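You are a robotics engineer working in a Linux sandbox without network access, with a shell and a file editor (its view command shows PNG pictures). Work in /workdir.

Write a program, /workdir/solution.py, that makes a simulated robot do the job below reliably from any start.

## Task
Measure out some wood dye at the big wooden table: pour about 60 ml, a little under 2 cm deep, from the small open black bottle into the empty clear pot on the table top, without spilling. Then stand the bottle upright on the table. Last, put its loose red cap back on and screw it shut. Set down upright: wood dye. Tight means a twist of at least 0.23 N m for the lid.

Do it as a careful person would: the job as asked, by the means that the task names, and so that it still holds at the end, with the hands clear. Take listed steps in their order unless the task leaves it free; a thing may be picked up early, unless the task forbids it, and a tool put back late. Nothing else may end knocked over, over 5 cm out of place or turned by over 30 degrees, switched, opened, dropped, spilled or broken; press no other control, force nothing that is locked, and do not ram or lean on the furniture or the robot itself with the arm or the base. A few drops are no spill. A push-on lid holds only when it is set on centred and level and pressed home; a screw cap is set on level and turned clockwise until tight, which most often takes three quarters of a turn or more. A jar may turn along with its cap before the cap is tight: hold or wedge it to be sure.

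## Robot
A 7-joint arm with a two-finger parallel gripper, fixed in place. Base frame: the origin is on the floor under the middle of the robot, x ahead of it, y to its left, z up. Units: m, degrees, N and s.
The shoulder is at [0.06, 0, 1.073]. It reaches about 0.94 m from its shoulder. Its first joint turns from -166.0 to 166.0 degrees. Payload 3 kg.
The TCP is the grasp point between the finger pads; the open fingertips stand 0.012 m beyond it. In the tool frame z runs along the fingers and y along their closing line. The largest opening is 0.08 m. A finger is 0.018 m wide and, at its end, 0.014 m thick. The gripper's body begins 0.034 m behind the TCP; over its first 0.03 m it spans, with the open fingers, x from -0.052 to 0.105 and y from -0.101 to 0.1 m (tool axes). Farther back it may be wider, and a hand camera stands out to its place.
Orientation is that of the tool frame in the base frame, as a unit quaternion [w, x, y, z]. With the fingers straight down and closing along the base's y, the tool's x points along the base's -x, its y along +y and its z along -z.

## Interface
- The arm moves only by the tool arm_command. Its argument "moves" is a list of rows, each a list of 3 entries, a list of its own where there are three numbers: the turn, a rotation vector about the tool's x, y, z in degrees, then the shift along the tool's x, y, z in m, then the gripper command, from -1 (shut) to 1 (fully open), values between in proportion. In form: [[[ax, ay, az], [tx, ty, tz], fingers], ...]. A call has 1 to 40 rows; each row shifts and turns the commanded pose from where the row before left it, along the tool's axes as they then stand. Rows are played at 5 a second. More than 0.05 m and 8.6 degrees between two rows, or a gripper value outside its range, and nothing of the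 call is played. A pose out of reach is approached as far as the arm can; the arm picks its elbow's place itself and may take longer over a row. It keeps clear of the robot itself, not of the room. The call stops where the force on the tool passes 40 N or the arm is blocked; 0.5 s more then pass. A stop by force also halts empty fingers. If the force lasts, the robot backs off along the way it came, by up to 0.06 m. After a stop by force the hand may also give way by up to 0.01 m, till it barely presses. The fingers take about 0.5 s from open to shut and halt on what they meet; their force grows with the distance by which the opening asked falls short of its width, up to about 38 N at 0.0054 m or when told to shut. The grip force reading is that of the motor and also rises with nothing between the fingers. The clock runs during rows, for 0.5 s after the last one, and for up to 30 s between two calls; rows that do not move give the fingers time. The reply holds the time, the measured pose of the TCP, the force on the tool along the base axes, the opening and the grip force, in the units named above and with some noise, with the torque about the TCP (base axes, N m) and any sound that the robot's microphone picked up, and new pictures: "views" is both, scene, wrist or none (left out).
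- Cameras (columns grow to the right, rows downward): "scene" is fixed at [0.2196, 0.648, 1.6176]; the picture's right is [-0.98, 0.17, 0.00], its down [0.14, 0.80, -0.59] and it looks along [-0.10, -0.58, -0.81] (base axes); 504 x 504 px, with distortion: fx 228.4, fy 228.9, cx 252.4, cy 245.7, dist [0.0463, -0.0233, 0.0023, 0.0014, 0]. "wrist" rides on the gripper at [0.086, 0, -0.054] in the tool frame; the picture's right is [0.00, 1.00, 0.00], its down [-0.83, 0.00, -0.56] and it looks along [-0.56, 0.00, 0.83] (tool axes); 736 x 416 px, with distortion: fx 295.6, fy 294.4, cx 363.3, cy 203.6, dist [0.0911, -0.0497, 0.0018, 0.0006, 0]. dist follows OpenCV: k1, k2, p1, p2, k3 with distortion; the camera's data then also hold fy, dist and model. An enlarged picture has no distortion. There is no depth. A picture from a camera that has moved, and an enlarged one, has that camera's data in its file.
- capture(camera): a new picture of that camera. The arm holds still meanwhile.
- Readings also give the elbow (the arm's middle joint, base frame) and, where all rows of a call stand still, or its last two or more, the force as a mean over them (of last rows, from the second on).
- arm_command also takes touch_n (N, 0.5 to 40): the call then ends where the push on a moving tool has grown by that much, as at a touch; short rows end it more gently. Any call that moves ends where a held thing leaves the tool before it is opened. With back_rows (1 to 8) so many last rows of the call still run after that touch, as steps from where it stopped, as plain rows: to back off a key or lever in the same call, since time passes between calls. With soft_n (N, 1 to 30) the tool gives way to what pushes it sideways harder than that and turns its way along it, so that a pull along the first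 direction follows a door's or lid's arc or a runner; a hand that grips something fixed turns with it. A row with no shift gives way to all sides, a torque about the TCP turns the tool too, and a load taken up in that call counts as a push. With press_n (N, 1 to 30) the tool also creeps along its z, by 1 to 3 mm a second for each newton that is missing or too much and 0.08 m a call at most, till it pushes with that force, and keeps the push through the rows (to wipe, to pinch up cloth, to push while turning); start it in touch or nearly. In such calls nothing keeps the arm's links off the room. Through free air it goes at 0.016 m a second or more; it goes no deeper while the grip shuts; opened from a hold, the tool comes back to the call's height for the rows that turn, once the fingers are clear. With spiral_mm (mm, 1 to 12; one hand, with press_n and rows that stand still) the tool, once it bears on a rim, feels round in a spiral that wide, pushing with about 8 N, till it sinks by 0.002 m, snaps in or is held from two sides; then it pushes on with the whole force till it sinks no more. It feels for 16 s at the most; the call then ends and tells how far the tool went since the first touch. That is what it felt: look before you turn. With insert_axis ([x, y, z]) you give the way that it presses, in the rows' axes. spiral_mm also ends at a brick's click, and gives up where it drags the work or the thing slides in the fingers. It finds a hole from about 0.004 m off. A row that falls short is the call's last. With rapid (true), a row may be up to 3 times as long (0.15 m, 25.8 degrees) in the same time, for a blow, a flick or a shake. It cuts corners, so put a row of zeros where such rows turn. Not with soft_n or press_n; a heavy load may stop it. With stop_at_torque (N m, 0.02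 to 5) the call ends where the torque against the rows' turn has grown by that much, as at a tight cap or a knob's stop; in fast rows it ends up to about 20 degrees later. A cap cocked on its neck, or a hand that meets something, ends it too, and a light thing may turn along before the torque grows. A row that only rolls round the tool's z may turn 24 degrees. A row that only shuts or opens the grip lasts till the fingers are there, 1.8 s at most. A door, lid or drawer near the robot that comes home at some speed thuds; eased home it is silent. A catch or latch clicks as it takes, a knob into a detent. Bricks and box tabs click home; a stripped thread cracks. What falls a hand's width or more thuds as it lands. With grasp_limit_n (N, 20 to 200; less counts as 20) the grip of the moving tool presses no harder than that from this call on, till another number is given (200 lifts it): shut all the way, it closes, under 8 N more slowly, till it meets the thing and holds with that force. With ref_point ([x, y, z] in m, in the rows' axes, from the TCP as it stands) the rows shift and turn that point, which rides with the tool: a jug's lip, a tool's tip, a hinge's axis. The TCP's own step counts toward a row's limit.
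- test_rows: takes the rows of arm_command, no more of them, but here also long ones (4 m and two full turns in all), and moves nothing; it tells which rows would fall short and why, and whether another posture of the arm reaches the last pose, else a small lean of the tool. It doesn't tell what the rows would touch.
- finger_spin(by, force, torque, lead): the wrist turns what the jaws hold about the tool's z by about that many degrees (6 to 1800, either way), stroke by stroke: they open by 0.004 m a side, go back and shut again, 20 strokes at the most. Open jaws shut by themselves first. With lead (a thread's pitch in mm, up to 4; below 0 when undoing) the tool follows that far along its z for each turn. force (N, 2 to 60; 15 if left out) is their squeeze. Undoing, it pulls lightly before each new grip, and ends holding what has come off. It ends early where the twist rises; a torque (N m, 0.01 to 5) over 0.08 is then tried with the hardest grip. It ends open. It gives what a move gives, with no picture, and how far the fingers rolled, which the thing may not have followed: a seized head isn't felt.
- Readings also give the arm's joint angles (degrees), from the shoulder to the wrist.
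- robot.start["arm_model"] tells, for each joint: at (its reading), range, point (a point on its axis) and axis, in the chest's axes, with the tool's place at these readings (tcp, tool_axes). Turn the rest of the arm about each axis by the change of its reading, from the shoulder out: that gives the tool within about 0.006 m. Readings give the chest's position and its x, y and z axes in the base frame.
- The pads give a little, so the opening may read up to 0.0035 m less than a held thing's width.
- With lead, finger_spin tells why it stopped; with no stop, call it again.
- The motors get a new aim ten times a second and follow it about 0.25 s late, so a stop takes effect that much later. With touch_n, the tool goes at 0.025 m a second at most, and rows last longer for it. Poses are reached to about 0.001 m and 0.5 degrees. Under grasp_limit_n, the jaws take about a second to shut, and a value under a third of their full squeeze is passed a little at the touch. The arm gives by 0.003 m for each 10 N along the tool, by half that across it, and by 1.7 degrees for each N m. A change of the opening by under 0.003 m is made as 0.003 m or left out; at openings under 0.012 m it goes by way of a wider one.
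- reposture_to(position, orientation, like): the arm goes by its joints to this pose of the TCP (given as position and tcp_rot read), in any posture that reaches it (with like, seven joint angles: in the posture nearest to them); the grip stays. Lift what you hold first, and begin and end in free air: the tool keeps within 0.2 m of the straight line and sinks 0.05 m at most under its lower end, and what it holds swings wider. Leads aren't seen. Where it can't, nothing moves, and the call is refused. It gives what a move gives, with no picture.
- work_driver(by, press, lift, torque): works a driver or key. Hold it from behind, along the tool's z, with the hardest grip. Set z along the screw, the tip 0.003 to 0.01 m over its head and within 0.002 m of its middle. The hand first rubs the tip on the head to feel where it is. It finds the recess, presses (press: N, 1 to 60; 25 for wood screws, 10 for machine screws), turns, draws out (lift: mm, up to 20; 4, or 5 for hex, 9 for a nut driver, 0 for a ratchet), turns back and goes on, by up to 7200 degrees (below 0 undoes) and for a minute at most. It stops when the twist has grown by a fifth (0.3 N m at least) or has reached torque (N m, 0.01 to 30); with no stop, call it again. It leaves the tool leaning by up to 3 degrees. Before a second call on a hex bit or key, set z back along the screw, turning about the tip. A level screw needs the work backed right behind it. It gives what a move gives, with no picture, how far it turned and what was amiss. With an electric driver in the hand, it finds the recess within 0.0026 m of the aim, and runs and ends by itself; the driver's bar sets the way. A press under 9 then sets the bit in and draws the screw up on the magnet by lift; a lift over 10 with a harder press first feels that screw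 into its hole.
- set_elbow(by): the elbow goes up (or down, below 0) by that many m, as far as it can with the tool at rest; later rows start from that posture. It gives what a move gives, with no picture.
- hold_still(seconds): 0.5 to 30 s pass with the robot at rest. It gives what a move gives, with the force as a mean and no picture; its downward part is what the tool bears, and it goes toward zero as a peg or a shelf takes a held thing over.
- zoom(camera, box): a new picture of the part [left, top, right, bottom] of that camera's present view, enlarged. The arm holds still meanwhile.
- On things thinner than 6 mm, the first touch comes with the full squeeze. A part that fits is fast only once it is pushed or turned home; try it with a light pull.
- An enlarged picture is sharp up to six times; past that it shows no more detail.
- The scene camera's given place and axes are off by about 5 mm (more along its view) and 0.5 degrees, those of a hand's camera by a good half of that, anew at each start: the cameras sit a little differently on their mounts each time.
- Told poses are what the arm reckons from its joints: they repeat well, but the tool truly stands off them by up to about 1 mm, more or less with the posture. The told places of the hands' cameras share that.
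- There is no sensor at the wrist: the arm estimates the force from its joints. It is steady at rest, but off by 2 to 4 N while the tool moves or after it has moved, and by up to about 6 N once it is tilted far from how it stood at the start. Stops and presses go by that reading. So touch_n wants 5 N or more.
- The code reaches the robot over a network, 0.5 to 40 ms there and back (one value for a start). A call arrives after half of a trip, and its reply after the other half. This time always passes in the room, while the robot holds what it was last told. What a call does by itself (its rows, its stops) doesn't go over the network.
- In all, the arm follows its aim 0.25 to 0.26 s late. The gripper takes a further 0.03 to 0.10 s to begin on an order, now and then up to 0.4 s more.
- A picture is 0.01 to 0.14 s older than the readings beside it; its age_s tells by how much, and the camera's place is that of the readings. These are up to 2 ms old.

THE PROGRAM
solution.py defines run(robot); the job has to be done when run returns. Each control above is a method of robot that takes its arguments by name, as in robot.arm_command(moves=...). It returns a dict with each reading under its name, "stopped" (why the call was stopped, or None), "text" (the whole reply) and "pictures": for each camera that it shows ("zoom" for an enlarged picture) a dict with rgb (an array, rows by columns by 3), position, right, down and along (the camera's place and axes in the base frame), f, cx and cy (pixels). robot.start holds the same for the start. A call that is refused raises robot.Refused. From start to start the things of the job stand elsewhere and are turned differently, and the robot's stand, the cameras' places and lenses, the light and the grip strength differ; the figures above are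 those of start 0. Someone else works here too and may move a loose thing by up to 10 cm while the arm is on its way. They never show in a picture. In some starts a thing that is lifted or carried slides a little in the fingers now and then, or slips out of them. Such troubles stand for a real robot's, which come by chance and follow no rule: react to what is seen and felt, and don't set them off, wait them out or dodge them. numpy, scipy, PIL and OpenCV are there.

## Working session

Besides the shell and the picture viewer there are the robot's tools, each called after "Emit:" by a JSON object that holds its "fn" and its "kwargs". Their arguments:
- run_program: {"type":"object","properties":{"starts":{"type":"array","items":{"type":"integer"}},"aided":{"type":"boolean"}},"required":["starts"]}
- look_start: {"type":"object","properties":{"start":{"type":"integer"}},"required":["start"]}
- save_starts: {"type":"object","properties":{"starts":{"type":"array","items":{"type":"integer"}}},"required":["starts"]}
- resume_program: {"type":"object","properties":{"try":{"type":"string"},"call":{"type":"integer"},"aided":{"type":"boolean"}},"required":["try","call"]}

Start 0 reads:
time: 0.0
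position: [0.3977, 0.1027, 1.2708]
tcp_rot: [0.001, 0.0, 1.0, 0.0]
contact_force: [0.0, 0.0, 0.0]
moment: [0.0, 0.0, 0.0]
finger_gap: 0.08
finger_force: 0.0
joint angles: [9.4, -35.5, 5.0, 122.8, 2.9, 92.5, 13.6]
elbow: [-0.0559, -0.0121, 1.3781]
chest position: [0.0, 0.0001, 1.073]
chest axes: [[1.0, 0.0002, 0.0], [-0.0002, 1.0, 0.0], [0.0, 0.0, 1.0]]
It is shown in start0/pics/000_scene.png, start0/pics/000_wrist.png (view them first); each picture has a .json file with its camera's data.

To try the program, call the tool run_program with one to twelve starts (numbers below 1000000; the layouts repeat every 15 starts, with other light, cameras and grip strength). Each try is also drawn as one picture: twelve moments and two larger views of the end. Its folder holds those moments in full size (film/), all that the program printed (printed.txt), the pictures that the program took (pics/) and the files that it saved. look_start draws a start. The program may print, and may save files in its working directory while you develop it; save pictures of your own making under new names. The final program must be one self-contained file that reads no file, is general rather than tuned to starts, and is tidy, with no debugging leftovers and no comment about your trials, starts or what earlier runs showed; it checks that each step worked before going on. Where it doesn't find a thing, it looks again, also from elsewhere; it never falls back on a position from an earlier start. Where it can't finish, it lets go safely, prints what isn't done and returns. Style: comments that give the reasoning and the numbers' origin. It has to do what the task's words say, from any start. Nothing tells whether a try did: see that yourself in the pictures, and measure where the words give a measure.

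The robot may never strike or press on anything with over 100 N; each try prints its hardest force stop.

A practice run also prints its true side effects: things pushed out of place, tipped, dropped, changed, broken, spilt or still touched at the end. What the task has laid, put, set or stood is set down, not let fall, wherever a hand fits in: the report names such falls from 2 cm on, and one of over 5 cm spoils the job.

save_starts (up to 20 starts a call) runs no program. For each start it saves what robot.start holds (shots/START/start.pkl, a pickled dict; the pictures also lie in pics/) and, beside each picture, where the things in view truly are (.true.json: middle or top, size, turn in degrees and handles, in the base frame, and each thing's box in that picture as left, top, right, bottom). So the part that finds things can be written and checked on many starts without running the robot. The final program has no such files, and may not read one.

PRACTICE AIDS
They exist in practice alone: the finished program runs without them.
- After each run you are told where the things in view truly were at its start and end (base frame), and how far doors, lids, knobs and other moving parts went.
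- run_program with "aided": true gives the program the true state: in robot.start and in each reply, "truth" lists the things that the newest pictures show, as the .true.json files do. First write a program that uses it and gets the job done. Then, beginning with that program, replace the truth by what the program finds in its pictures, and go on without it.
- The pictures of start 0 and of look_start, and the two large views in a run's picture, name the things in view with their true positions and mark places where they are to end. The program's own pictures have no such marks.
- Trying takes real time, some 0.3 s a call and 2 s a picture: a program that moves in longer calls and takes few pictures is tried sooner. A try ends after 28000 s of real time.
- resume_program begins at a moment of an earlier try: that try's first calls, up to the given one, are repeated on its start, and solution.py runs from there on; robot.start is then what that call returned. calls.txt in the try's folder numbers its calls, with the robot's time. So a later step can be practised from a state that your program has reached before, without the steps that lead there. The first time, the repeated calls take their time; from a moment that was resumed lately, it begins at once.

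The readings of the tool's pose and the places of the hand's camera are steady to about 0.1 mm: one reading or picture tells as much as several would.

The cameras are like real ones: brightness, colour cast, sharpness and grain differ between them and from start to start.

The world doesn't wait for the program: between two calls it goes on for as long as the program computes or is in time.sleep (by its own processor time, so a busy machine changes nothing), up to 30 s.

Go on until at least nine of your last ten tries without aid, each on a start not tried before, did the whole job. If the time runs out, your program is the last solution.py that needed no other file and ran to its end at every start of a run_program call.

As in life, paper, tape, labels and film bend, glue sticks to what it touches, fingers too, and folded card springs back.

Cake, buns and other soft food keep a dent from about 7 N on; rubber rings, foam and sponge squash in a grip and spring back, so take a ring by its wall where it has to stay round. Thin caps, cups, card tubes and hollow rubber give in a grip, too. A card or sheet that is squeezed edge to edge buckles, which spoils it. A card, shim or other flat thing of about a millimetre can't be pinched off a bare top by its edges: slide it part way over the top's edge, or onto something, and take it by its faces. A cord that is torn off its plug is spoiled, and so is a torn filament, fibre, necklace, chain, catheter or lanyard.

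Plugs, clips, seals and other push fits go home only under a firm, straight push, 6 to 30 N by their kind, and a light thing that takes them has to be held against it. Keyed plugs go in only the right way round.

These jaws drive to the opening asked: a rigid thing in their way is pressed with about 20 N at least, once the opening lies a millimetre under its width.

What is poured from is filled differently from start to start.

```bash
cd /workdir; ls -laR . | head -50; cat start0/pics/*.json; nproc; free -g; python3 -V
```

```text
.:
total 16
drwxr-xr-x  4 agent agent 4096 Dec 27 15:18 .
drwxr-xr-x 22 root  root  4096 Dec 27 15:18 ..
drwxr-xr-x  2 agent agent 4096 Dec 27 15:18 pics
drwxr-xr-x  3 agent agent 4096 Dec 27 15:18 start0

./pics:
total 8
drwxr-xr-x 2 agent agent 4096 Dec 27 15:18 .
drwxr-xr-x 4 agent agent 4096 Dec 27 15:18 ..

./start0:
total 12
drwxr-xr-x 3 agent agent 4096 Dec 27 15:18 .
drwxr-xr-x 4 agent agent 4096 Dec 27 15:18 ..
drwxr-xr-x 2 agent agent 4096 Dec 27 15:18 pics

./start0/pics:
total 852
drwxr-xr-x 2 agent agent   4096 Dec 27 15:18 .
drwxr-xr-x 3 agent agent   4096 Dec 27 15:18 ..
-rw-r--r-- 1 agent agent    273 Jan  1  1970 000_scene.json
-rw-r--r-- 1 agent agent 356130 Jan  1  1970 000_scene.png
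-rw-r--r-- 1 agent agent    273 Jan  1  1970 000_wrist.json
-rw-r--r-- 1 agent agent 496899 Jan  1  1970 000_wrist.png
{"position": [0.2196, 0.648, 1.6176], "right": [-0.985, 0.1725, 0.0], "down": [0.1398, 0.7982, -0.5859], "along": [-0.1011, -0.5772, -0.8104], "f": 228.4, "cx": 252.4, "cy": 245.7, "fy": 228.9, "dist": [0.0463, -0.0233, 0.0023, 0.0014, 0], "model": "radial", "age_s": 0.07}{"position": [0.3122, 0.1019, 1.3242], "right": [-0.0017, 1.0, 0.0008], "down": [0.8262, 0.0009, 0.5633], "along": [0.5633, 0.0015, -0.8262], "f": 295.6, "cx": 363.3, "cy": 203.6, "fy": 294.4, "dist": [0.0911, -0.0497, 0.0018, 0.0006, 0], "model": "radial", "age_s": 0.026}2
               total        used        free      shared  buff/cache   available
Mem:               3           0           3           0           0           3
Swap:              0           0           0
Python 3.13.15
```

View /workdir/start0/pics/000_scene.png

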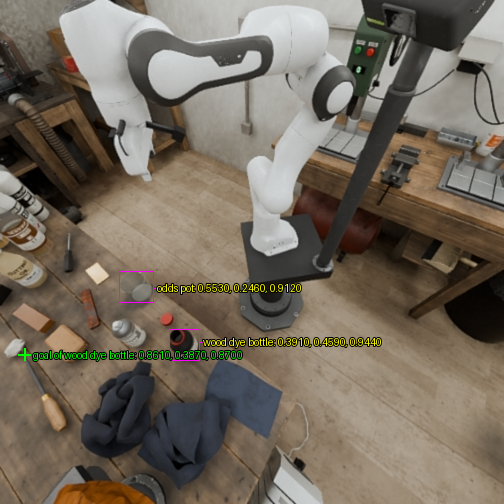

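View /workdir/start0/pics/000_wrist.png

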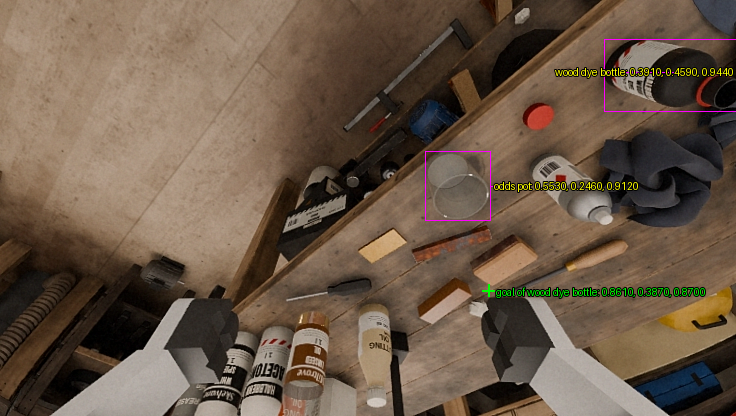

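Emit:
{"fn": "save_starts", "kwargs": {"starts": [0,1,2,3,4,5,6,7,8,9,10,11,12,13,14]}}

```text
shots/0: start.pkl, pics/000_scene.true.json, pics/000_wrist.true.json
shots/1: start.pkl, pics/000_scene.true.json, pics/000_wrist.true.json
shots/2: start.pkl, pics/000_scene.true.json, pics/000_wrist.true.json
shots/3: start.pkl, pics/000_scene.true.json, pics/000_wrist.true.json
shots/4: start.pkl, pics/000_scene.true.json, pics/000_wrist.true.json
shots/5: start.pkl, pics/000_scene.true.json, pics/000_wrist.true.json
shots/6: start.pkl, pics/000_scene.true.json, pics/000_wrist.true.json
shots/7: start.pkl, pics/000_scene.true.json, pics/000_wrist.true.json
shots/8: start.pkl, pics/000_scene.true.json, pics/000_wrist.true.json
shots/9: start.pkl, pics/000_scene.true.json, pics/000_wrist.true.json
shots/10: start.pkl, pics/000_scene.true.json, pics/000_wrist.true.json
shots/11: start.pkl, pics/000_scene.true.json, pics/000_wrist.true.json
shots/12: start.pkl, pics/000_scene.true.json, pics/000_wrist.true.json
shots/13: start.pkl, pics/000_scene.true.json, pics/000_wrist.true.json
shots/14: start.pkl, pics/000_scene.true.json, pics/000_wrist.true.json
```

```bash
cd /workdir; ls -R shots/0; cat shots/0/pics/*.true.json; python3 -c "
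import pickle
d=pickle.load(open('shots/0/start.pkl','rb'))
for k,v in d.items():
    if k=='pictures':
        for c,p in v.items():
            print(c,{a:(b if a!='rgb' else b.shape) for a,b in p.items()})
    else: print(k,v)
"; pip list 2>/dev/null
```

```text
shots/0:
pics
start.pkl

shots/0/pics:
000_scene.json
000_scene.png
000_scene.true.json
000_wrist.json
000_wrist.png
000_wrist.true.json
{"time_s": 0.0, "things": [{"name": "wood dye bottle", "centre": [0.391, 0.459, 0.944], "size": [0.06, 0.06, 0.148], "yaw": 32.0, "tilt": 0, "foot_top_z": [0.87, 1.018], "box": [169, 329, 199, 360]}, {"name": "odds pot", "centre": [0.553, 0.246, 0.912], "size": [0.08, 0.076, 0.084], "yaw": 152.0, "tilt": 0, "foot_top_z": [0.87, 0.954], "box": [119, 271, 153, 302]}, {"name": "main table", "top": [0.861, 0.387, 0.87], "size": [1.38, 0.68], "yaw": -45.0}]}{"time_s": 0.0, "things": [{"name": "wood dye bottle", "centre": [0.391, 0.459, 0.944], "size": [0.06, 0.06, 0.148], "yaw": 32.0, "tilt": 0, "foot_top_z": [0.87, 1.018], "box": [604, 39, 745, 111]}, {"name": "odds pot", "centre": [0.553, 0.246, 0.912], "size": [0.08, 0.076, 0.084], "yaw": 152.0, "tilt": 0, "foot_top_z": [0.87, 0.954], "box": [425, 151, 490, 220]}, {"name": "main table", "top": [0.861, 0.387, 0.87], "size": [1.38, 0.68], "yaw": -45.0}]}stopped None
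text time: 0.0
position: [0.3977, 0.1027, 1.2708]
tcp_rot: [0.001, 0.0, 1.0, 0.0]
contact_force: [0.0, 0.0, 0.0]
moment: [0.0, 0.0, 0.0]
finger_gap: 0.08
finger_force: 0.0
joint angles: [9.4, -35.5, 5.0, 122.8, 2.9, 92.5, 13.6]
elbow: [-0.0559, -0.0121, 1.3781]
chest position: [0.0, 0.0001, 1.073]
chest axes: [[1.0, 0.0002, 0.0], [-0.0002, 1.0, 0.0], [0.0, 0.0, 1.0]]
time 0.0
position [0.3977, 0.1027, 1.2708]
tcp_rot [0.001, 0.0, 1.0, 0.0]
contact_force [0.0, 0.0, 0.0]
moment [0.0, 0.0, 0.0]
finger_gap 0.08
finger_force 0.0
joint angles [9.4, -35.5, 5.0, 122.8, 2.9, 92.5, 13.6]
elbow [-0.0559, -0.0121, 1.3781]
chest position [0.0, 0.0001, 1.073]
chest axes [[1.0, 0.0002, 0.0], [-0.0002, 1.0, 0.0], [0.0, 0.0, 1.0]]
scene {'position': array([0.2196, 0.648 , 1.6176]), 'right': array([-0.985 ,  0.1725,  0.    ]), 'down': array([ 0.1398,  0.7982, -0.5859]), 'along': array([-0.1011, -0.5772, -0.8104]), 'f': 228.4, 'cx': 252.4, 'cy': 245.7, 'fy': 228.9, 'dist': array([ 0.0463, -0.0233,  0.0023,  0.0014,  0.    ]), 'model': 'radial', 'age_s': 0.07, 'rgb': (504, 504, 3)}
wrist {'position': array([0.3122, 0.1019, 1.3242]), 'right': array([-1.7e-03,  1.0e+00,  8.0e-04]), 'down': array([0.8262, 0.0009, 0.5633]), 'along': array([ 0.5633,  0.0015, -0.8262]), 'f': 295.6, 'cx': 363.3, 'cy': 203.6, 'fy': 294.4, 'dist': array([ 0.0911, -0.0497,  0.0018,  0.0006,  0.    ]), 'model': 'radial', 'age_s': 0.026, 'rgb': (416, 736, 3)}
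arm_model {'at': [9.41, -35.51, 5.05, 122.81, 2.93, 92.53, 13.63], 'range': [[-164.0, 164.0], [-99.0, 99.0], [-164.0, 164.0], [6.0, 174.0], [-164.0, 164.0], [-33.0, 179.0], [-209.0, 119.0]], 'point': [[0.06, 0.0, 0.0], [0.06, 0.0, 0.0], [-0.1211, -0.03, 0.2572], [-0.0563, -0.0119, 0.305], [0.3119, 0.0819, 0.4047], [0.3119, 0.0819, 0.4047], [0.3975, 0.1027, 0.2977]], 'axis': [[0.0, 0.0, 1.0], [-0.1635, 0.9865, 0.0], [-0.5731, -0.095, 0.814], [-0.2336, 0.971, -0.0511], [0.9707, 0.2359, 0.0453], [-0.2361, 0.9717, 0.0], [0.0011, 0.0003, -1.0]], 'slides': [False, False, False, False, False, False, False], 'tcp': [0.3976, 0.1027, 0.1977], 'tool_axes': [[-1.0, -0.0004, -0.0011], [-0.0004, 1.0, 0.0003], [0.0011, 0.0003, -1.0]]}
```

```bash
cd /workdir; python3 -c "
import pickle,json,numpy as np
from PIL import Image, ImageDraw
for s in range(15):
    d=pickle.load(open(f'shots/{s}/start.pkl','rb'))
    t={}
    for c in ['scene','wrist']:
        for x in json.load(open(f'shots/{s}/pics/000_{c}.true.json'))['things']:
            t.setdefault(x['name'],x).setdefault('cams',[]).append(c)
    print(s,d['position'],d['tcp_rot'],d['chest position'],d['joint angles'], d['pictures']['scene']['position'], d['pictures']['scene']['f'],d['pictures']['wrist']['f'],d['pictures']['scene']['rgb'].shape,d['pictures']['wrist']['rgb'].shape)
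    for k,v in t.items(): print('    ',k,{a:b for a,b in v.items() if a not in('name','box')})
for g in range(0,15,4):
    im=Image.new('RGB',(1240,504*4))
    for i,s in enumerate(range(g,min(15,g+4))):
        d=pickle.load(open(f'shots/{s}/start.pkl','rb'))
        im.paste(Image.fromarray(d['pictures']['scene']['rgb']),(0,504*i))
        im.paste(Image.fromarray(d['pictures']['wrist']['rgb']),(504,504*i))
    im.save(f'/tmp/m{g}.png')
"
```

```text
0 [0.3977, 0.1027, 1.2708] [0.001, 0.0, 1.0, 0.0] [0.0, 0.0001, 1.073] [9.4, -35.5, 5.0, 122.8, 2.9, 92.5, 13.6] [0.2196 0.648  1.6176] 228.4 295.6 (504, 504, 3) (416, 736, 3)
     wood dye bottle {'centre': [0.391, 0.459, 0.944], 'size': [0.06, 0.06, 0.148], 'yaw': 32.0, 'tilt': 0, 'foot_top_z': [0.87, 1.018], 'cams': ['scene', 'wrist']}
     odds pot {'centre': [0.553, 0.246, 0.912], 'size': [0.08, 0.076, 0.084], 'yaw': 152.0, 'tilt': 0, 'foot_top_z': [0.87, 0.954], 'cams': ['scene', 'wrist']}
     main table {'top': [0.861, 0.387, 0.87], 'size': [1.38, 0.68], 'yaw': -45.0, 'cams': ['scene', 'wrist']}
1 [0.478, 0.2118, 1.2164] [0.0, -0.001, 1.0, 0.0] [-0.0, 0.0, 1.0733] [25.1, -16.7, 1.5, 115.3, 0.4, 81.4, 26.4] [0.2219 0.6496 1.6176] 221.3 295.6 (504, 504, 3) (416, 736, 3)
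     wood dye bottle {'centre': [0.419, 0.495, 0.944], 'size': [0.06, 0.06, 0.148], 'yaw': -177.0, 'tilt': 0, 'foot_top_z': [0.87, 1.018], 'cams': ['scene', 'wrist']}
     odds pot {'centre': [0.618, 0.26, 0.912], 'size': [0.08, 0.076, 0.084], 'yaw': 33.0, 'tilt': 0, 'foot_top_z': [0.87, 0.954], 'cams': ['scene', 'wrist']}
     main table {'top': [0.861, 0.458, 0.87], 'size': [1.38, 0.68], 'yaw': -45.0, 'cams': ['scene', 'wrist']}
     release spray can {'centre': [0.544, 0.474, 0.945], 'size': [0.048, 0.048, 0.15], 'yaw': -165.0, 'tilt': 0, 'foot_top_z': [0.87, 1.02], 'cams': ['scene', 'wrist']}
     lid {'centre': [0.46, 0.431, 0.878], 'size': [0.036, 0.036, 0.016], 'yaw': -135.0, 'tilt': 0, 'foot_top_z': [0.87, 0.886], 'cams': ['scene', 'wrist']}
     brass plate {'centre': [0.721, 0.212, 0.873], 'size': [0.09, 0.045, 0.006], 'yaw': -50.0, 'tilt': 0, 'foot_top_z': [0.87, 0.876], 'cams': ['scene', 'wrist']}
     rusty steel bar {'centre': [0.714, 0.346, 0.876], 'size': [0.15, 0.028, 0.012], 'yaw': -65.0, 'tilt': 0, 'foot_top_z': [0.87, 0.882], 'cams': ['scene', 'wrist']}
2 [0.1578, 0.4922, 1.2282] [0.0, 0.0, 1.0, 0.001] [0.0001, 0.0, 1.0732] [77.4, -10.7, 1.1, 107.5, 0.2, 83.1, 78.6] [0.3988 0.6488 1.4574] 221.4 295.6 (504, 504, 3) (416, 736, 3)
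     wood dye bottle {'centre': [0.517, 0.538, 0.944], 'size': [0.06, 0.06, 0.148], 'yaw': -65.0, 'tilt': 0, 'foot_top_z': [0.87, 1.018], 'cams': ['scene', 'wrist']}
     odds pot {'centre': [0.675, 0.302, 0.912], 'size': [0.08, 0.076, 0.084], 'yaw': -172.0, 'tilt': 0, 'foot_top_z': [0.87, 0.954], 'cams': ['scene', 'wrist']}
     main table {'top': [0.932, 0.458, 0.87], 'size': [1.38, 0.68], 'yaw': -45.0, 'cams': ['scene', 'wrist']}
     rag {'centre': [0.32, 0.668, 0.872], 'corners': [[0.373, 0.571, 0.871], [0.421, 0.664, 0.871], [0.27, 0.77, 0.871], [0.209, 0.681, 0.871]], 'top_z': 0.885, 'own_corners': [[0.27, 0.77, 0.871], [0.209, 0.681, 0.871], [0.373, 0.571, 0.871], [0.421, 0.664, 0.871]], 'lies_open': 1.0, 'cams': ['scene', 'wrist']}
3 [0.1018, 0.5064, 1.2867] [0.0, -0.001, 1.0, 0.0] [-0.0, 0.0, 1.0731] [71.9, -7.9, 12.1, 95.6, 1.6, 92.1, 83.9] [0.3988 0.4996 1.6172] 222.4 295.6 (504, 504, 3) (416, 736, 3)
     wood dye bottle {'centre': [0.458, 0.477, 0.944], 'size': [0.06, 0.06, 0.148], 'yaw': -177.0, 'tilt': 0, 'foot_top_z': [0.87, 1.018], 'cams': ['scene', 'wrist']}
     odds pot {'centre': [0.61, 0.265, 0.912], 'size': [0.08, 0.076, 0.084], 'yaw': -18.0, 'tilt': 0, 'foot_top_z': [0.87, 0.954], 'cams': ['scene', 'wrist']}
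     main table {'top': [0.896, 0.423, 0.87], 'size': [1.38, 0.68], 'yaw': -45.0, 'cams': ['scene', 'wrist']}
4 [0.3298, 0.2497, 1.2802] [0.0, 0.0, 1.0, 0.0] [-0.0, -0.0, 1.0728] [35.8, -32.5, 4.8, 119.3, 2.6, 93.2, 40.0] [0.0519 0.6489 1.6178] 233.4 295.6 (504, 504, 3) (416, 736, 3)
     wood dye bottle {'centre': [0.426, 0.376, 0.944], 'size': [0.06, 0.06, 0.148], 'yaw': 113.0, 'tilt': 0, 'foot_top_z': [0.87, 1.018], 'cams': ['scene', 'wrist']}
     odds pot {'centre': [0.623, 0.202, 0.912], 'size': [0.08, 0.076, 0.084], 'yaw': -12.0, 'tilt': 0, 'foot_top_z': [0.87, 0.954], 'cams': ['scene', 'wrist']}
     main table {'top': [0.896, 0.352, 0.87], 'size': [1.38, 0.68], 'yaw': -45.0, 'cams': ['scene', 'wrist']}
     lid {'centre': [0.495, 0.325, 0.878], 'size': [0.036, 0.036, 0.016], 'yaw': -135.0, 'tilt': 0, 'foot_top_z': [0.87, 0.886], 'cams': ['scene', 'wrist']}
     release spray can {'centre': [0.58, 0.368, 0.945], 'size': [0.048, 0.048, 0.15], 'yaw': -165.0, 'tilt': 0, 'foot_top_z': [0.87, 1.02], 'cams': ['scene', 'wrist']}
5 [0.3585, 0.2414, 1.1901] [0.0, 0.0, 1.0, 0.001] [0.0001, -0.0001, 1.073] [34.7, -31.9, 3.3, 132.2, 1.8, 79.6, 37.2] [0.221  0.6484 1.4575] 220.0 295.6 (504, 504, 3) (416, 736, 3)
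     wood dye bottle {'centre': [0.434, 0.451, 0.944], 'size': [0.06, 0.06, 0.148], 'yaw': 23.0, 'tilt': 0, 'foot_top_z': [0.87, 1.018], 'cams': ['scene', 'wrist']}
     odds pot {'centre': [0.616, 0.261, 0.912], 'size': [0.08, 0.076, 0.084], 'yaw': -37.0, 'tilt': 0, 'foot_top_z': [0.87, 0.954], 'cams': ['scene', 'wrist']}
     main table {'top': [0.896, 0.423, 0.87], 'size': [1.38, 0.68], 'yaw': -45.0, 'cams': ['scene', 'wrist']}
     lid {'centre': [0.495, 0.396, 0.878], 'size': [0.036, 0.036, 0.016], 'yaw': -135.0, 'tilt': 0, 'foot_top_z': [0.87, 0.886], 'cams': ['scene', 'wrist']}
     release spray can {'centre': [0.58, 0.439, 0.945], 'size': [0.048, 0.048, 0.15], 'yaw': -165.0, 'tilt': 0, 'foot_top_z': [0.87, 1.02], 'cams': ['scene', 'wrist']}
6 [0.2402, 0.5017, 1.1946] [0.0, -0.001, 1.0, 0.0] [-0.0001, -0.0001, 1.0732] [68.9, -5.4, 1.3, 106.6, 0.2, 78.8, 70.0] [0.2203 0.6484 1.4573] 220.5 295.6 (504, 504, 3) (416, 736, 3)
     wood dye bottle {'centre': [0.385, 0.489, 0.944], 'size': [0.06, 0.06, 0.148], 'yaw': -164.0, 'tilt': 0, 'foot_top_z': [0.87, 1.018], 'cams': ['scene', 'wrist']}
     odds pot {'centre': [0.61, 0.272, 0.912], 'size': [0.08, 0.076, 0.084], 'yaw': -38.0, 'tilt': 0, 'foot_top_z': [0.87, 0.954], 'cams': ['scene', 'wrist']}
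     main table {'top': [0.896, 0.422, 0.87], 'size': [1.38, 0.68], 'yaw': -45.0, 'cams': ['scene', 'wrist']}
     rag {'centre': [0.285, 0.633, 0.872], 'corners': [[0.338, 0.535, 0.871], [0.386, 0.628, 0.871], [0.235, 0.734, 0.871], [0.174, 0.646, 0.871]], 'top_z': 0.885, 'own_corners': [[0.235, 0.734, 0.871], [0.174, 0.646, 0.871], [0.338, 0.535, 0.871], [0.386, 0.628, 0.871]], 'lies_open': 1.0, 'cams': ['scene', 'scene', 'wrist', 'wrist']}
     lid {'centre': [0.495, 0.396, 0.878], 'size': [0.036, 0.036, 0.016], 'yaw': -135.0, 'tilt': 0, 'foot_top_z': [0.87, 0.886], 'cams': ['scene', 'wrist']}
     release spray can {'centre': [0.58, 0.438, 0.945], 'size': [0.048, 0.048, 0.15], 'yaw': -165.0, 'tilt': 0, 'foot_top_z': [0.87, 1.02], 'cams': ['scene', 'wrist']}
     work cap {'centre': [0.525, 0.805, 1.076], 'corners': [[0.568, 0.724, 1.087], [0.624, 0.807, 1.079], [0.498, 0.91, 1.06], [0.41, 0.819, 1.06]], 'top_z': 1.124, 'cams': ['scene', 'wrist']}
7 [0.305, 0.3131, 1.2884] [0.0, -0.001, 1.0, 0.001] [0.0, -0.0, 1.073] [44.8, -27.1, 5.1, 113.8, 2.4, 93.1, 49.4] [0.0519 0.6483 1.4581] 220.4 295.6 (504, 504, 3) (416, 736, 3)
     wood dye bottle {'centre': [0.402, 0.431, 0.944], 'size': [0.06, 0.06, 0.148], 'yaw': 84.0, 'tilt': 0, 'foot_top_z': [0.87, 1.018], 'cams': ['scene', 'wrist']}
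     odds pot {'centre': [0.582, 0.228, 0.912], 'size': [0.08, 0.076, 0.084], 'yaw': 24.0, 'tilt': 0, 'foot_top_z': [0.87, 0.954], 'cams': ['scene', 'wrist']}
     main table {'top': [0.861, 0.387, 0.87], 'size': [1.38, 0.68], 'yaw': -45.0, 'cams': ['scene', 'wrist']}
     release spray can {'centre': [0.544, 0.403, 0.945], 'size': [0.048, 0.048, 0.15], 'yaw': -165.0, 'tilt': 0, 'foot_top_z': [0.87, 1.02], 'cams': ['scene', 'wrist']}
     lid {'centre': [0.46, 0.361, 0.878], 'size': [0.036, 0.036, 0.016], 'yaw': -135.0, 'tilt': 0, 'foot_top_z': [0.87, 0.886], 'cams': ['scene', 'wrist']}
8 [0.4251, -0.0107, 1.2354] [0.0, 0.0, 1.0, 0.0] [0.0002, 0.0, 1.0729] [-0.1, -34.4, -1.1, 127.4, -0.6, 87.0, -1.0] [0.2207 0.6482 1.6176] 222.9 295.6 (504, 504, 3) (416, 736, 3)
     wood dye bottle {'centre': [0.438, 0.502, 0.944], 'size': [0.06, 0.06, 0.148], 'yaw': -17.0, 'tilt': 0, 'foot_top_z': [0.87, 1.018], 'cams': ['scene', 'wrist']}
     odds pot {'centre': [0.645, 0.26, 0.912], 'size': [0.08, 0.076, 0.084], 'yaw': 121.0, 'tilt': 0, 'foot_top_z': [0.87, 0.954], 'cams': ['scene', 'wrist']}
     main table {'top': [0.896, 0.423, 0.87], 'size': [1.38, 0.68], 'yaw': -45.0, 'cams': ['scene', 'wrist']}
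9 [0.3015, 0.3946, 1.2777] [0.0, 0.0, 1.0, 0.001] [-0.0, 0.0, 1.0731] [54.6, -16.2, 3.2, 105.8, 1.0, 90.4, 57.7] [0.0521 0.5005 1.4577] 219.5 295.6 (504, 504, 3) (416, 736, 3)
     wood dye bottle {'centre': [0.38, 0.511, 0.944], 'size': [0.06, 0.06, 0.148], 'yaw': -169.0, 'tilt': 0, 'foot_top_z': [0.87, 1.018], 'cams': ['scene', 'wrist']}
     odds pot {'centre': [0.542, 0.264, 0.912], 'size': [0.08, 0.076, 0.084], 'yaw': 130.0, 'tilt': 0, 'foot_top_z': [0.87, 0.954], 'cams': ['scene', 'wrist']}
     main table {'top': [0.826, 0.422, 0.87], 'size': [1.38, 0.68], 'yaw': -45.0, 'cams': ['scene', 'wrist']}
     release spray can {'centre': [0.509, 0.438, 0.945], 'size': [0.048, 0.048, 0.15], 'yaw': -165.0, 'tilt': 0, 'foot_top_z': [0.87, 1.02], 'cams': ['scene', 'wrist']}
     lid {'centre': [0.424, 0.396, 0.878], 'size': [0.036, 0.036, 0.016], 'yaw': -135.0, 'tilt': 0, 'foot_top_z': [0.87, 0.886], 'cams': ['scene', 'wrist']}
10 [0.4745, 0.2658, 1.2256] [0.0, -0.001, 1.0, -0.001] [0.0, -0.0001, 1.0729] [31.9, -12.3, 0.7, 109.6, 0.1, 82.8, 32.5] [ 0.0499 -0.6473  1.6182] 220.7 295.6 (504, 504, 3) (416, 736, 3)
     wood dye bottle {'centre': [0.475, 0.529, 0.944], 'size': [0.06, 0.06, 0.148], 'yaw': 151.0, 'tilt': 0, 'foot_top_z': [0.87, 1.018], 'cams': ['scene', 'wrist']}
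     odds pot {'centre': [0.696, 0.266, 0.912], 'size': [0.08, 0.076, 0.084], 'yaw': -72.0, 'tilt': 0, 'foot_top_z': [0.87, 0.954], 'cams': ['scene', 'wrist']}
     main table {'top': [0.932, 0.458, 0.87], 'size': [1.38, 0.68], 'yaw': -45.0, 'cams': ['scene', 'wrist']}
     release spray can {'centre': [0.615, 0.474, 0.945], 'size': [0.048, 0.048, 0.15], 'yaw': -165.0, 'tilt': 0, 'foot_top_z': [0.87, 1.02], 'cams': ['scene', 'wrist']}
     lid {'centre': [0.53, 0.431, 0.878], 'size': [0.036, 0.036, 0.016], 'yaw': -135.0, 'tilt': 0, 'foot_top_z': [0.87, 0.886], 'cams': ['scene', 'wrist']}
11 [0.2594, 0.2907, 1.1871] [0.0, 0.0, 1.0, 0.0] [-0.0, 0.0001, 1.0732] [12.9, -45.5, 30.5, 135.7, 21.2, 85.9, 33.7] [0.0519 0.6488 1.4577] 226.3 295.6 (504, 504, 3) (416, 736, 3)
     wood dye bottle {'centre': [0.442, 0.472, 0.944], 'size': [0.06, 0.06, 0.148], 'yaw': -78.0, 'tilt': 0, 'foot_top_z': [0.87, 1.018], 'cams': ['scene', 'wrist']}
     odds pot {'centre': [0.616, 0.197, 0.912], 'size': [0.08, 0.076, 0.084], 'yaw': -31.0, 'tilt': 0, 'foot_top_z': [0.87, 0.954], 'cams': ['scene', 'wrist']}
     main table {'top': [0.861, 0.387, 0.87], 'size': [1.38, 0.68], 'yaw': -45.0, 'cams': ['scene', 'wrist']}
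     lid {'centre': [0.46, 0.361, 0.878], 'size': [0.036, 0.036, 0.016], 'yaw': -135.0, 'tilt': 0, 'foot_top_z': [0.87, 0.886], 'cams': ['scene', 'wrist']}
     release spray can {'centre': [0.544, 0.403, 0.945], 'size': [0.048, 0.048, 0.15], 'yaw': -165.0, 'tilt': 0, 'foot_top_z': [0.87, 1.02], 'cams': ['scene', 'wrist']}
     rag {'centre': [0.249, 0.597, 0.872], 'corners': [[0.302, 0.5, 0.871], [0.35, 0.593, 0.871], [0.2, 0.699, 0.871], [0.139, 0.611, 0.871]], 'top_z': 0.885, 'own_corners': [[0.2, 0.699, 0.871], [0.139, 0.611, 0.871], [0.302, 0.5, 0.871], [0.35, 0.593, 0.871]], 'lies_open': 1.0, 'cams': ['scene', 'wrist']}
12 [0.4068, -0.0062, 1.1899] [0.0, 0.001, 1.0, 0.0] [0.0, -0.0001, 1.073] [0.0, -38.6, -0.7, 137.0, -0.5, 81.6, -0.5] [ 0.2223 -0.6477  1.459 ] 222.0 295.6 (504, 504, 3) (416, 736, 3)
     wood dye bottle {'centre': [0.68, 0.092, 0.944], 'size': [0.06, 0.06, 0.148], 'yaw': 169.0, 'tilt': 0, 'foot_top_z': [0.87, 1.018], 'cams': ['scene', 'wrist']}
     odds pot {'centre': [0.61, -0.162, 0.912], 'size': [0.08, 0.076, 0.084], 'yaw': -113.0, 'tilt': 0, 'foot_top_z': [0.87, 0.954], 'cams': ['scene', 'wrist']}
     main table {'top': [0.932, -0.285, 0.87], 'size': [1.38, 0.68], 'yaw': -90.0, 'cams': ['scene', 'wrist']}
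     lid {'centre': [0.63, -0.02, 0.878], 'size': [0.036, 0.036, 0.016], 'yaw': 180.0, 'tilt': 0, 'foot_top_z': [0.87, 0.886], 'cams': ['scene', 'wrist']}
     release spray can {'centre': [0.72, -0.05, 0.945], 'size': [0.048, 0.048, 0.15], 'yaw': 150.0, 'tilt': 0, 'foot_top_z': [0.87, 1.02], 'cams': ['scene', 'wrist']}
13 [0.4944, 0.188, 1.2019] [0.0, 0.0, 1.0, -0.001] [-0.0, 0.0003, 1.073] [21.6, -15.9, 1.6, 116.6, 0.4, 79.3, 23.0] [0.2202 0.648  1.6176] 236.5 295.6 (504, 504, 3) (416, 736, 3)
     wood dye bottle {'centre': [0.408, 0.412, 0.944], 'size': [0.06, 0.06, 0.148], 'yaw': -3.0, 'tilt': 0, 'foot_top_z': [0.87, 1.018], 'cams': ['scene', 'wrist']}
     odds pot {'centre': [0.642, 0.178, 0.912], 'size': [0.08, 0.076, 0.084], 'yaw': 38.0, 'tilt': 0, 'foot_top_z': [0.87, 0.954], 'cams': ['scene', 'wrist']}
     main table {'top': [0.896, 0.352, 0.87], 'size': [1.38, 0.68], 'yaw': -45.0, 'cams': ['scene', 'wrist']}
     release spray can {'centre': [0.58, 0.368, 0.945], 'size': [0.048, 0.048, 0.15], 'yaw': -165.0, 'tilt': 0, 'foot_top_z': [0.87, 1.02], 'cams': ['scene', 'wrist']}
     lid {'centre': [0.495, 0.325, 0.878], 'size': [0.036, 0.036, 0.016], 'yaw': -135.0, 'tilt': 0, 'foot_top_z': [0.87, 0.886], 'cams': ['scene', 'wrist']}
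     rusty steel bar {'centre': [0.749, 0.241, 0.876], 'size': [0.15, 0.028, 0.012], 'yaw': -65.0, 'tilt': 0, 'foot_top_z': [0.87, 0.882], 'cams': ['scene', 'wrist']}
     brass plate {'centre': [0.757, 0.106, 0.873], 'size': [0.09, 0.045, 0.006], 'yaw': -50.0, 'tilt': 0, 'foot_top_z': [0.87, 0.876], 'cams': ['scene', 'wrist']}
14 [0.5377, -0.0182, 1.1991] [0.0, 0.0, 1.0, 0.0] [0.0001, 0.0, 1.0729] [-0.5, -15.1, -1.5, 116.3, -0.4, 78.8, -1.9] [0.4    0.4984 1.6173] 220.6 295.6 (504, 504, 3) (416, 736, 3)
     wood dye bottle {'centre': [0.486, 0.504, 0.944], 'size': [0.06, 0.06, 0.148], 'yaw': -122.0, 'tilt': 0, 'foot_top_z': [0.87, 1.018], 'cams': ['scene', 'wrist']}
     odds pot {'centre': [0.66, 0.232, 0.912], 'size': [0.08, 0.076, 0.084], 'yaw': -1.0, 'tilt': 0, 'foot_top_z': [0.87, 0.954], 'cams': ['scene', 'wrist']}
     main table {'top': [0.896, 0.423, 0.87], 'size': [1.38, 0.68], 'yaw': -45.0, 'cams': ['scene', 'wrist']}
     brass plate {'centre': [0.757, 0.177, 0.873], 'size': [0.09, 0.045, 0.006], 'yaw': -50.0, 'tilt': 0, 'foot_top_z': [0.87, 0.876], 'cams': ['scene', 'wrist']}
```

View /tmp/m0.png

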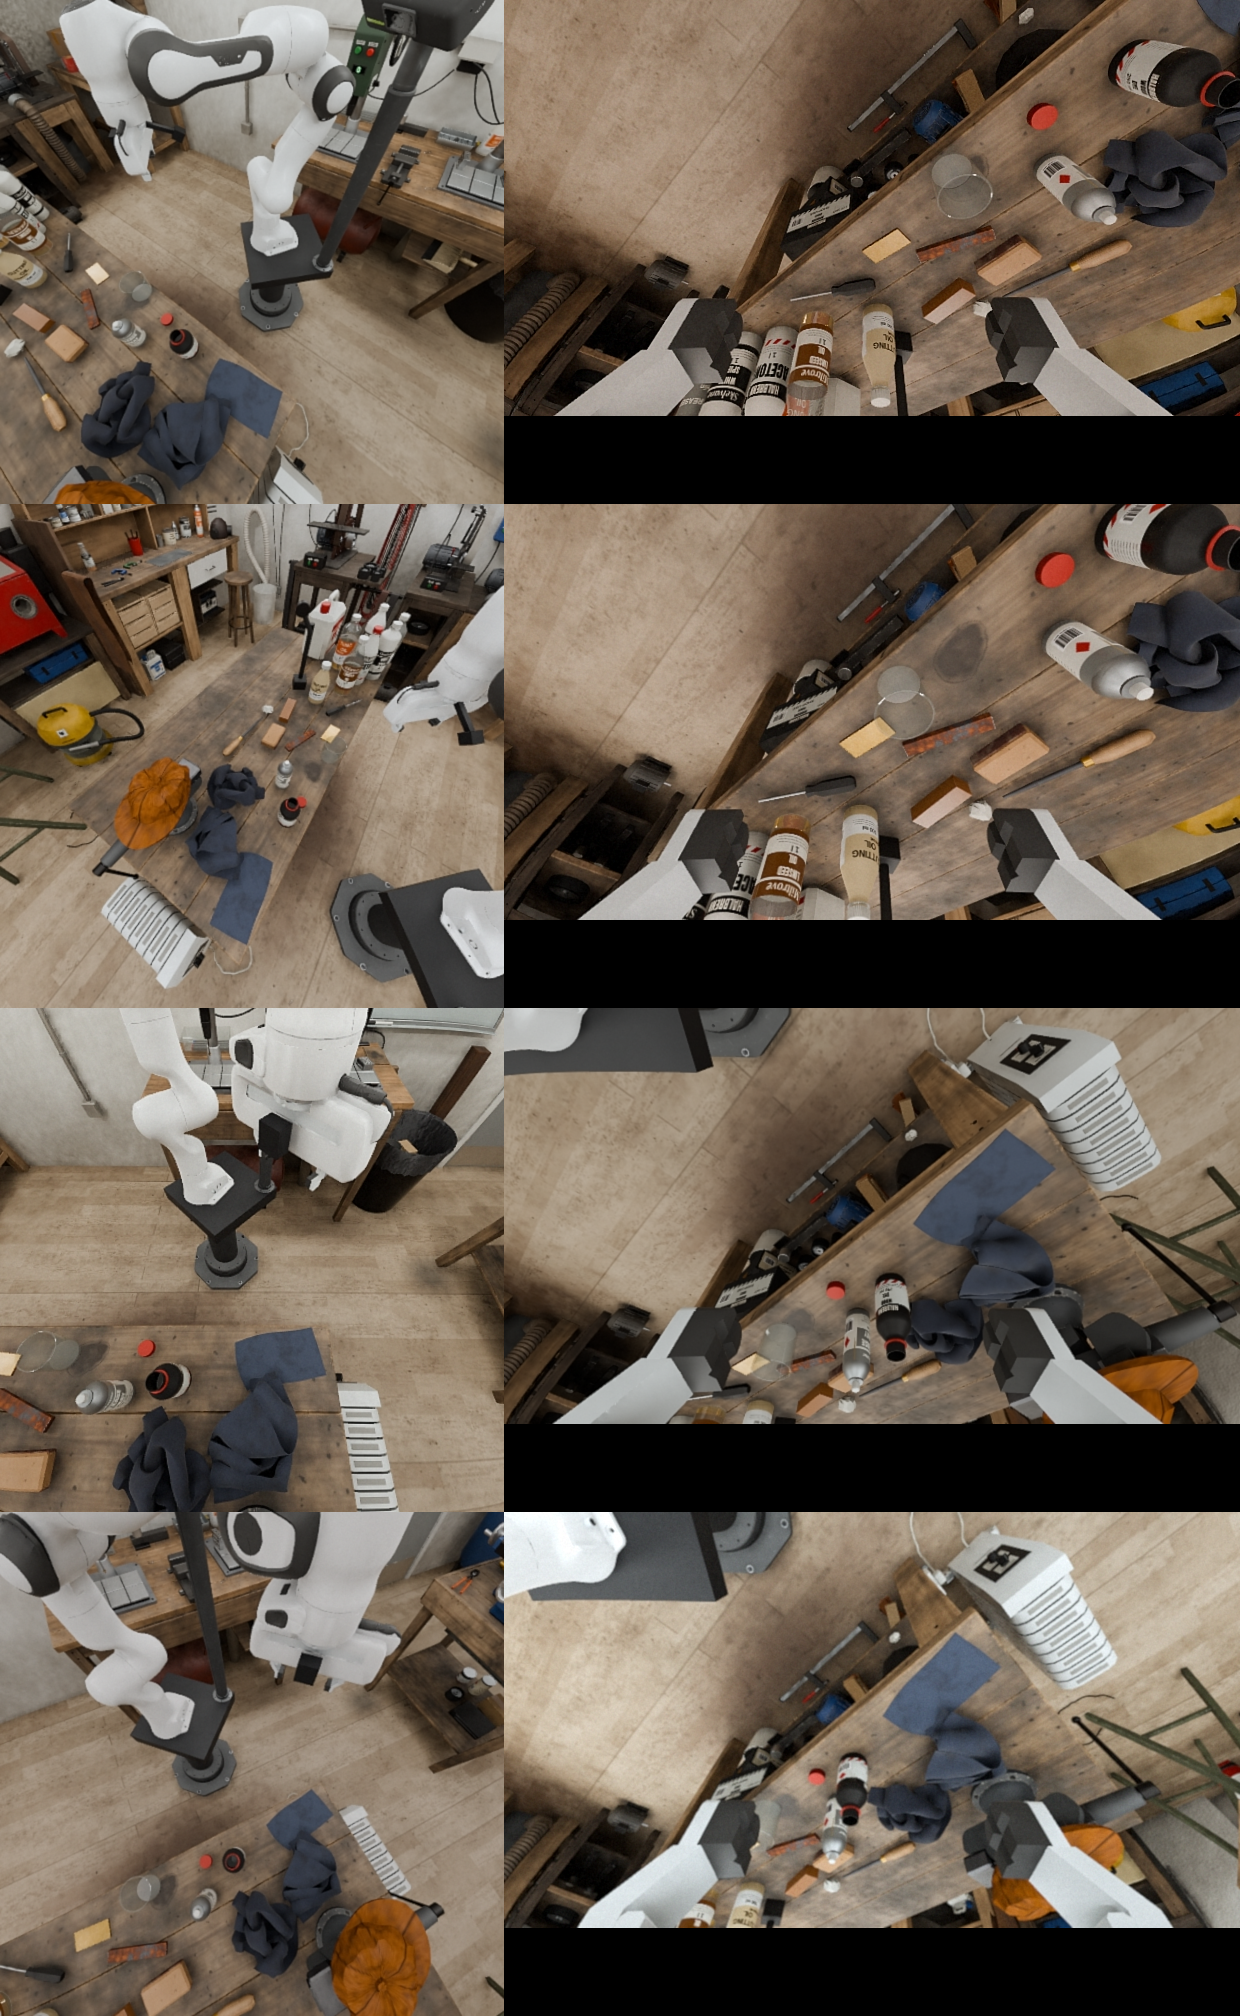

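```bash
cd /workdir; python3 -c "
import pickle,json,numpy as np
from PIL import Image, ImageDraw
im=Image.new('RGB',(504*4,504*3))
for i,s in enumerate(range(4,15)):
    d=pickle.load(open(f'shots/{s}/start.pkl','rb'))
    im.paste(Image.fromarray(d['pictures']['scene']['rgb']),(504*(i%4),504*(i//4)))
im.save('/tmp/m.png')
# table-frame positions
for s in range(15):
    t={}
    for c in ['scene','wrist']:
        for x in json.load(open(f'shots/{s}/pics/000_{c}.true.json'))['things']:
            t.setdefault(x['name'],x)
    T=t['main table'];a=np.radians(T['yaw']);R=np.array([[np.cos(a),np.sin(a)],[-np.sin(a),np.cos(a)]])
    print(s,'robot',np.round(R@(-np.array(T['top'][:2])),3),{k:np.round(R@(np.array(v['centre'][:2])-T['top'][:2]),3).tolist() for k,v in t.items() if 'centre' in v})
"
```

```text
0 robot [-0.335 -0.882] {'wood dye bottle': [-0.383, -0.281], 'odds pot': [-0.118, -0.317]}
1 robot [-0.285 -0.933] {'wood dye bottle': [-0.339, -0.286], 'odds pot': [-0.032, -0.312], 'release spray can': [-0.235, -0.213], 'lid': [-0.264, -0.303], 'brass plate': [0.075, -0.273], 'rusty steel bar': [-0.025, -0.183]}
2 robot [-0.335 -0.983] {'wood dye bottle': [-0.35, -0.237], 'odds pot': [-0.071, -0.292], 'rag': [-0.581, -0.284]}
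3 robot [-0.334 -0.933] {'wood dye bottle': [-0.348, -0.272], 'odds pot': [-0.091, -0.314]}
4 robot [-0.385 -0.882] {'wood dye bottle': [-0.349, -0.315], 'odds pot': [-0.087, -0.299], 'lid': [-0.264, -0.303], 'release spray can': [-0.235, -0.212]}
5 robot [-0.334 -0.933] {'wood dye bottle': [-0.346, -0.307], 'odds pot': [-0.083, -0.313], 'lid': [-0.264, -0.303], 'release spray can': [-0.235, -0.212]}
6 robot [-0.335 -0.932] {'wood dye bottle': [-0.409, -0.314], 'odds pot': [-0.096, -0.308], 'rag': [-0.581, -0.283], 'lid': [-0.265, -0.302], 'release spray can': [-0.235, -0.212], 'work cap': [-0.533, 0.008]}
7 robot [-0.335 -0.882] {'wood dye bottle': [-0.356, -0.293], 'odds pot': [-0.085, -0.31], 'release spray can': [-0.235, -0.213], 'lid': [-0.265, -0.302]}
8 robot [-0.334 -0.933] {'wood dye bottle': [-0.38, -0.268], 'odds pot': [-0.062, -0.293]}
9 robot [-0.286 -0.882] {'wood dye bottle': [-0.378, -0.252], 'odds pot': [-0.089, -0.313], 'release spray can': [-0.235, -0.213], 'lid': [-0.266, -0.303]}
10 robot [-0.335 -0.983] {'wood dye bottle': [-0.373, -0.273], 'odds pot': [-0.031, -0.303], 'release spray can': [-0.235, -0.213], 'lid': [-0.265, -0.303]}
11 robot [-0.335 -0.882] {'wood dye bottle': [-0.356, -0.236], 'odds pot': [-0.039, -0.308], 'lid': [-0.265, -0.302], 'release spray can': [-0.235, -0.213], 'rag': [-0.581, -0.284]}
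12 robot [-0.285 -0.932] {'wood dye bottle': [-0.377, -0.252], 'odds pot': [-0.123, -0.322], 'lid': [-0.265, -0.302], 'release spray can': [-0.235, -0.212]}
13 robot [-0.385 -0.882] {'wood dye bottle': [-0.387, -0.303], 'odds pot': [-0.057, -0.303], 'release spray can': [-0.235, -0.212], 'lid': [-0.264, -0.303], 'rusty steel bar': [-0.025, -0.182], 'brass plate': [0.076, -0.272]}
14 robot [-0.334 -0.933] {'wood dye bottle': [-0.347, -0.233], 'odds pot': [-0.032, -0.302], 'brass plate': [0.076, -0.272]}
```

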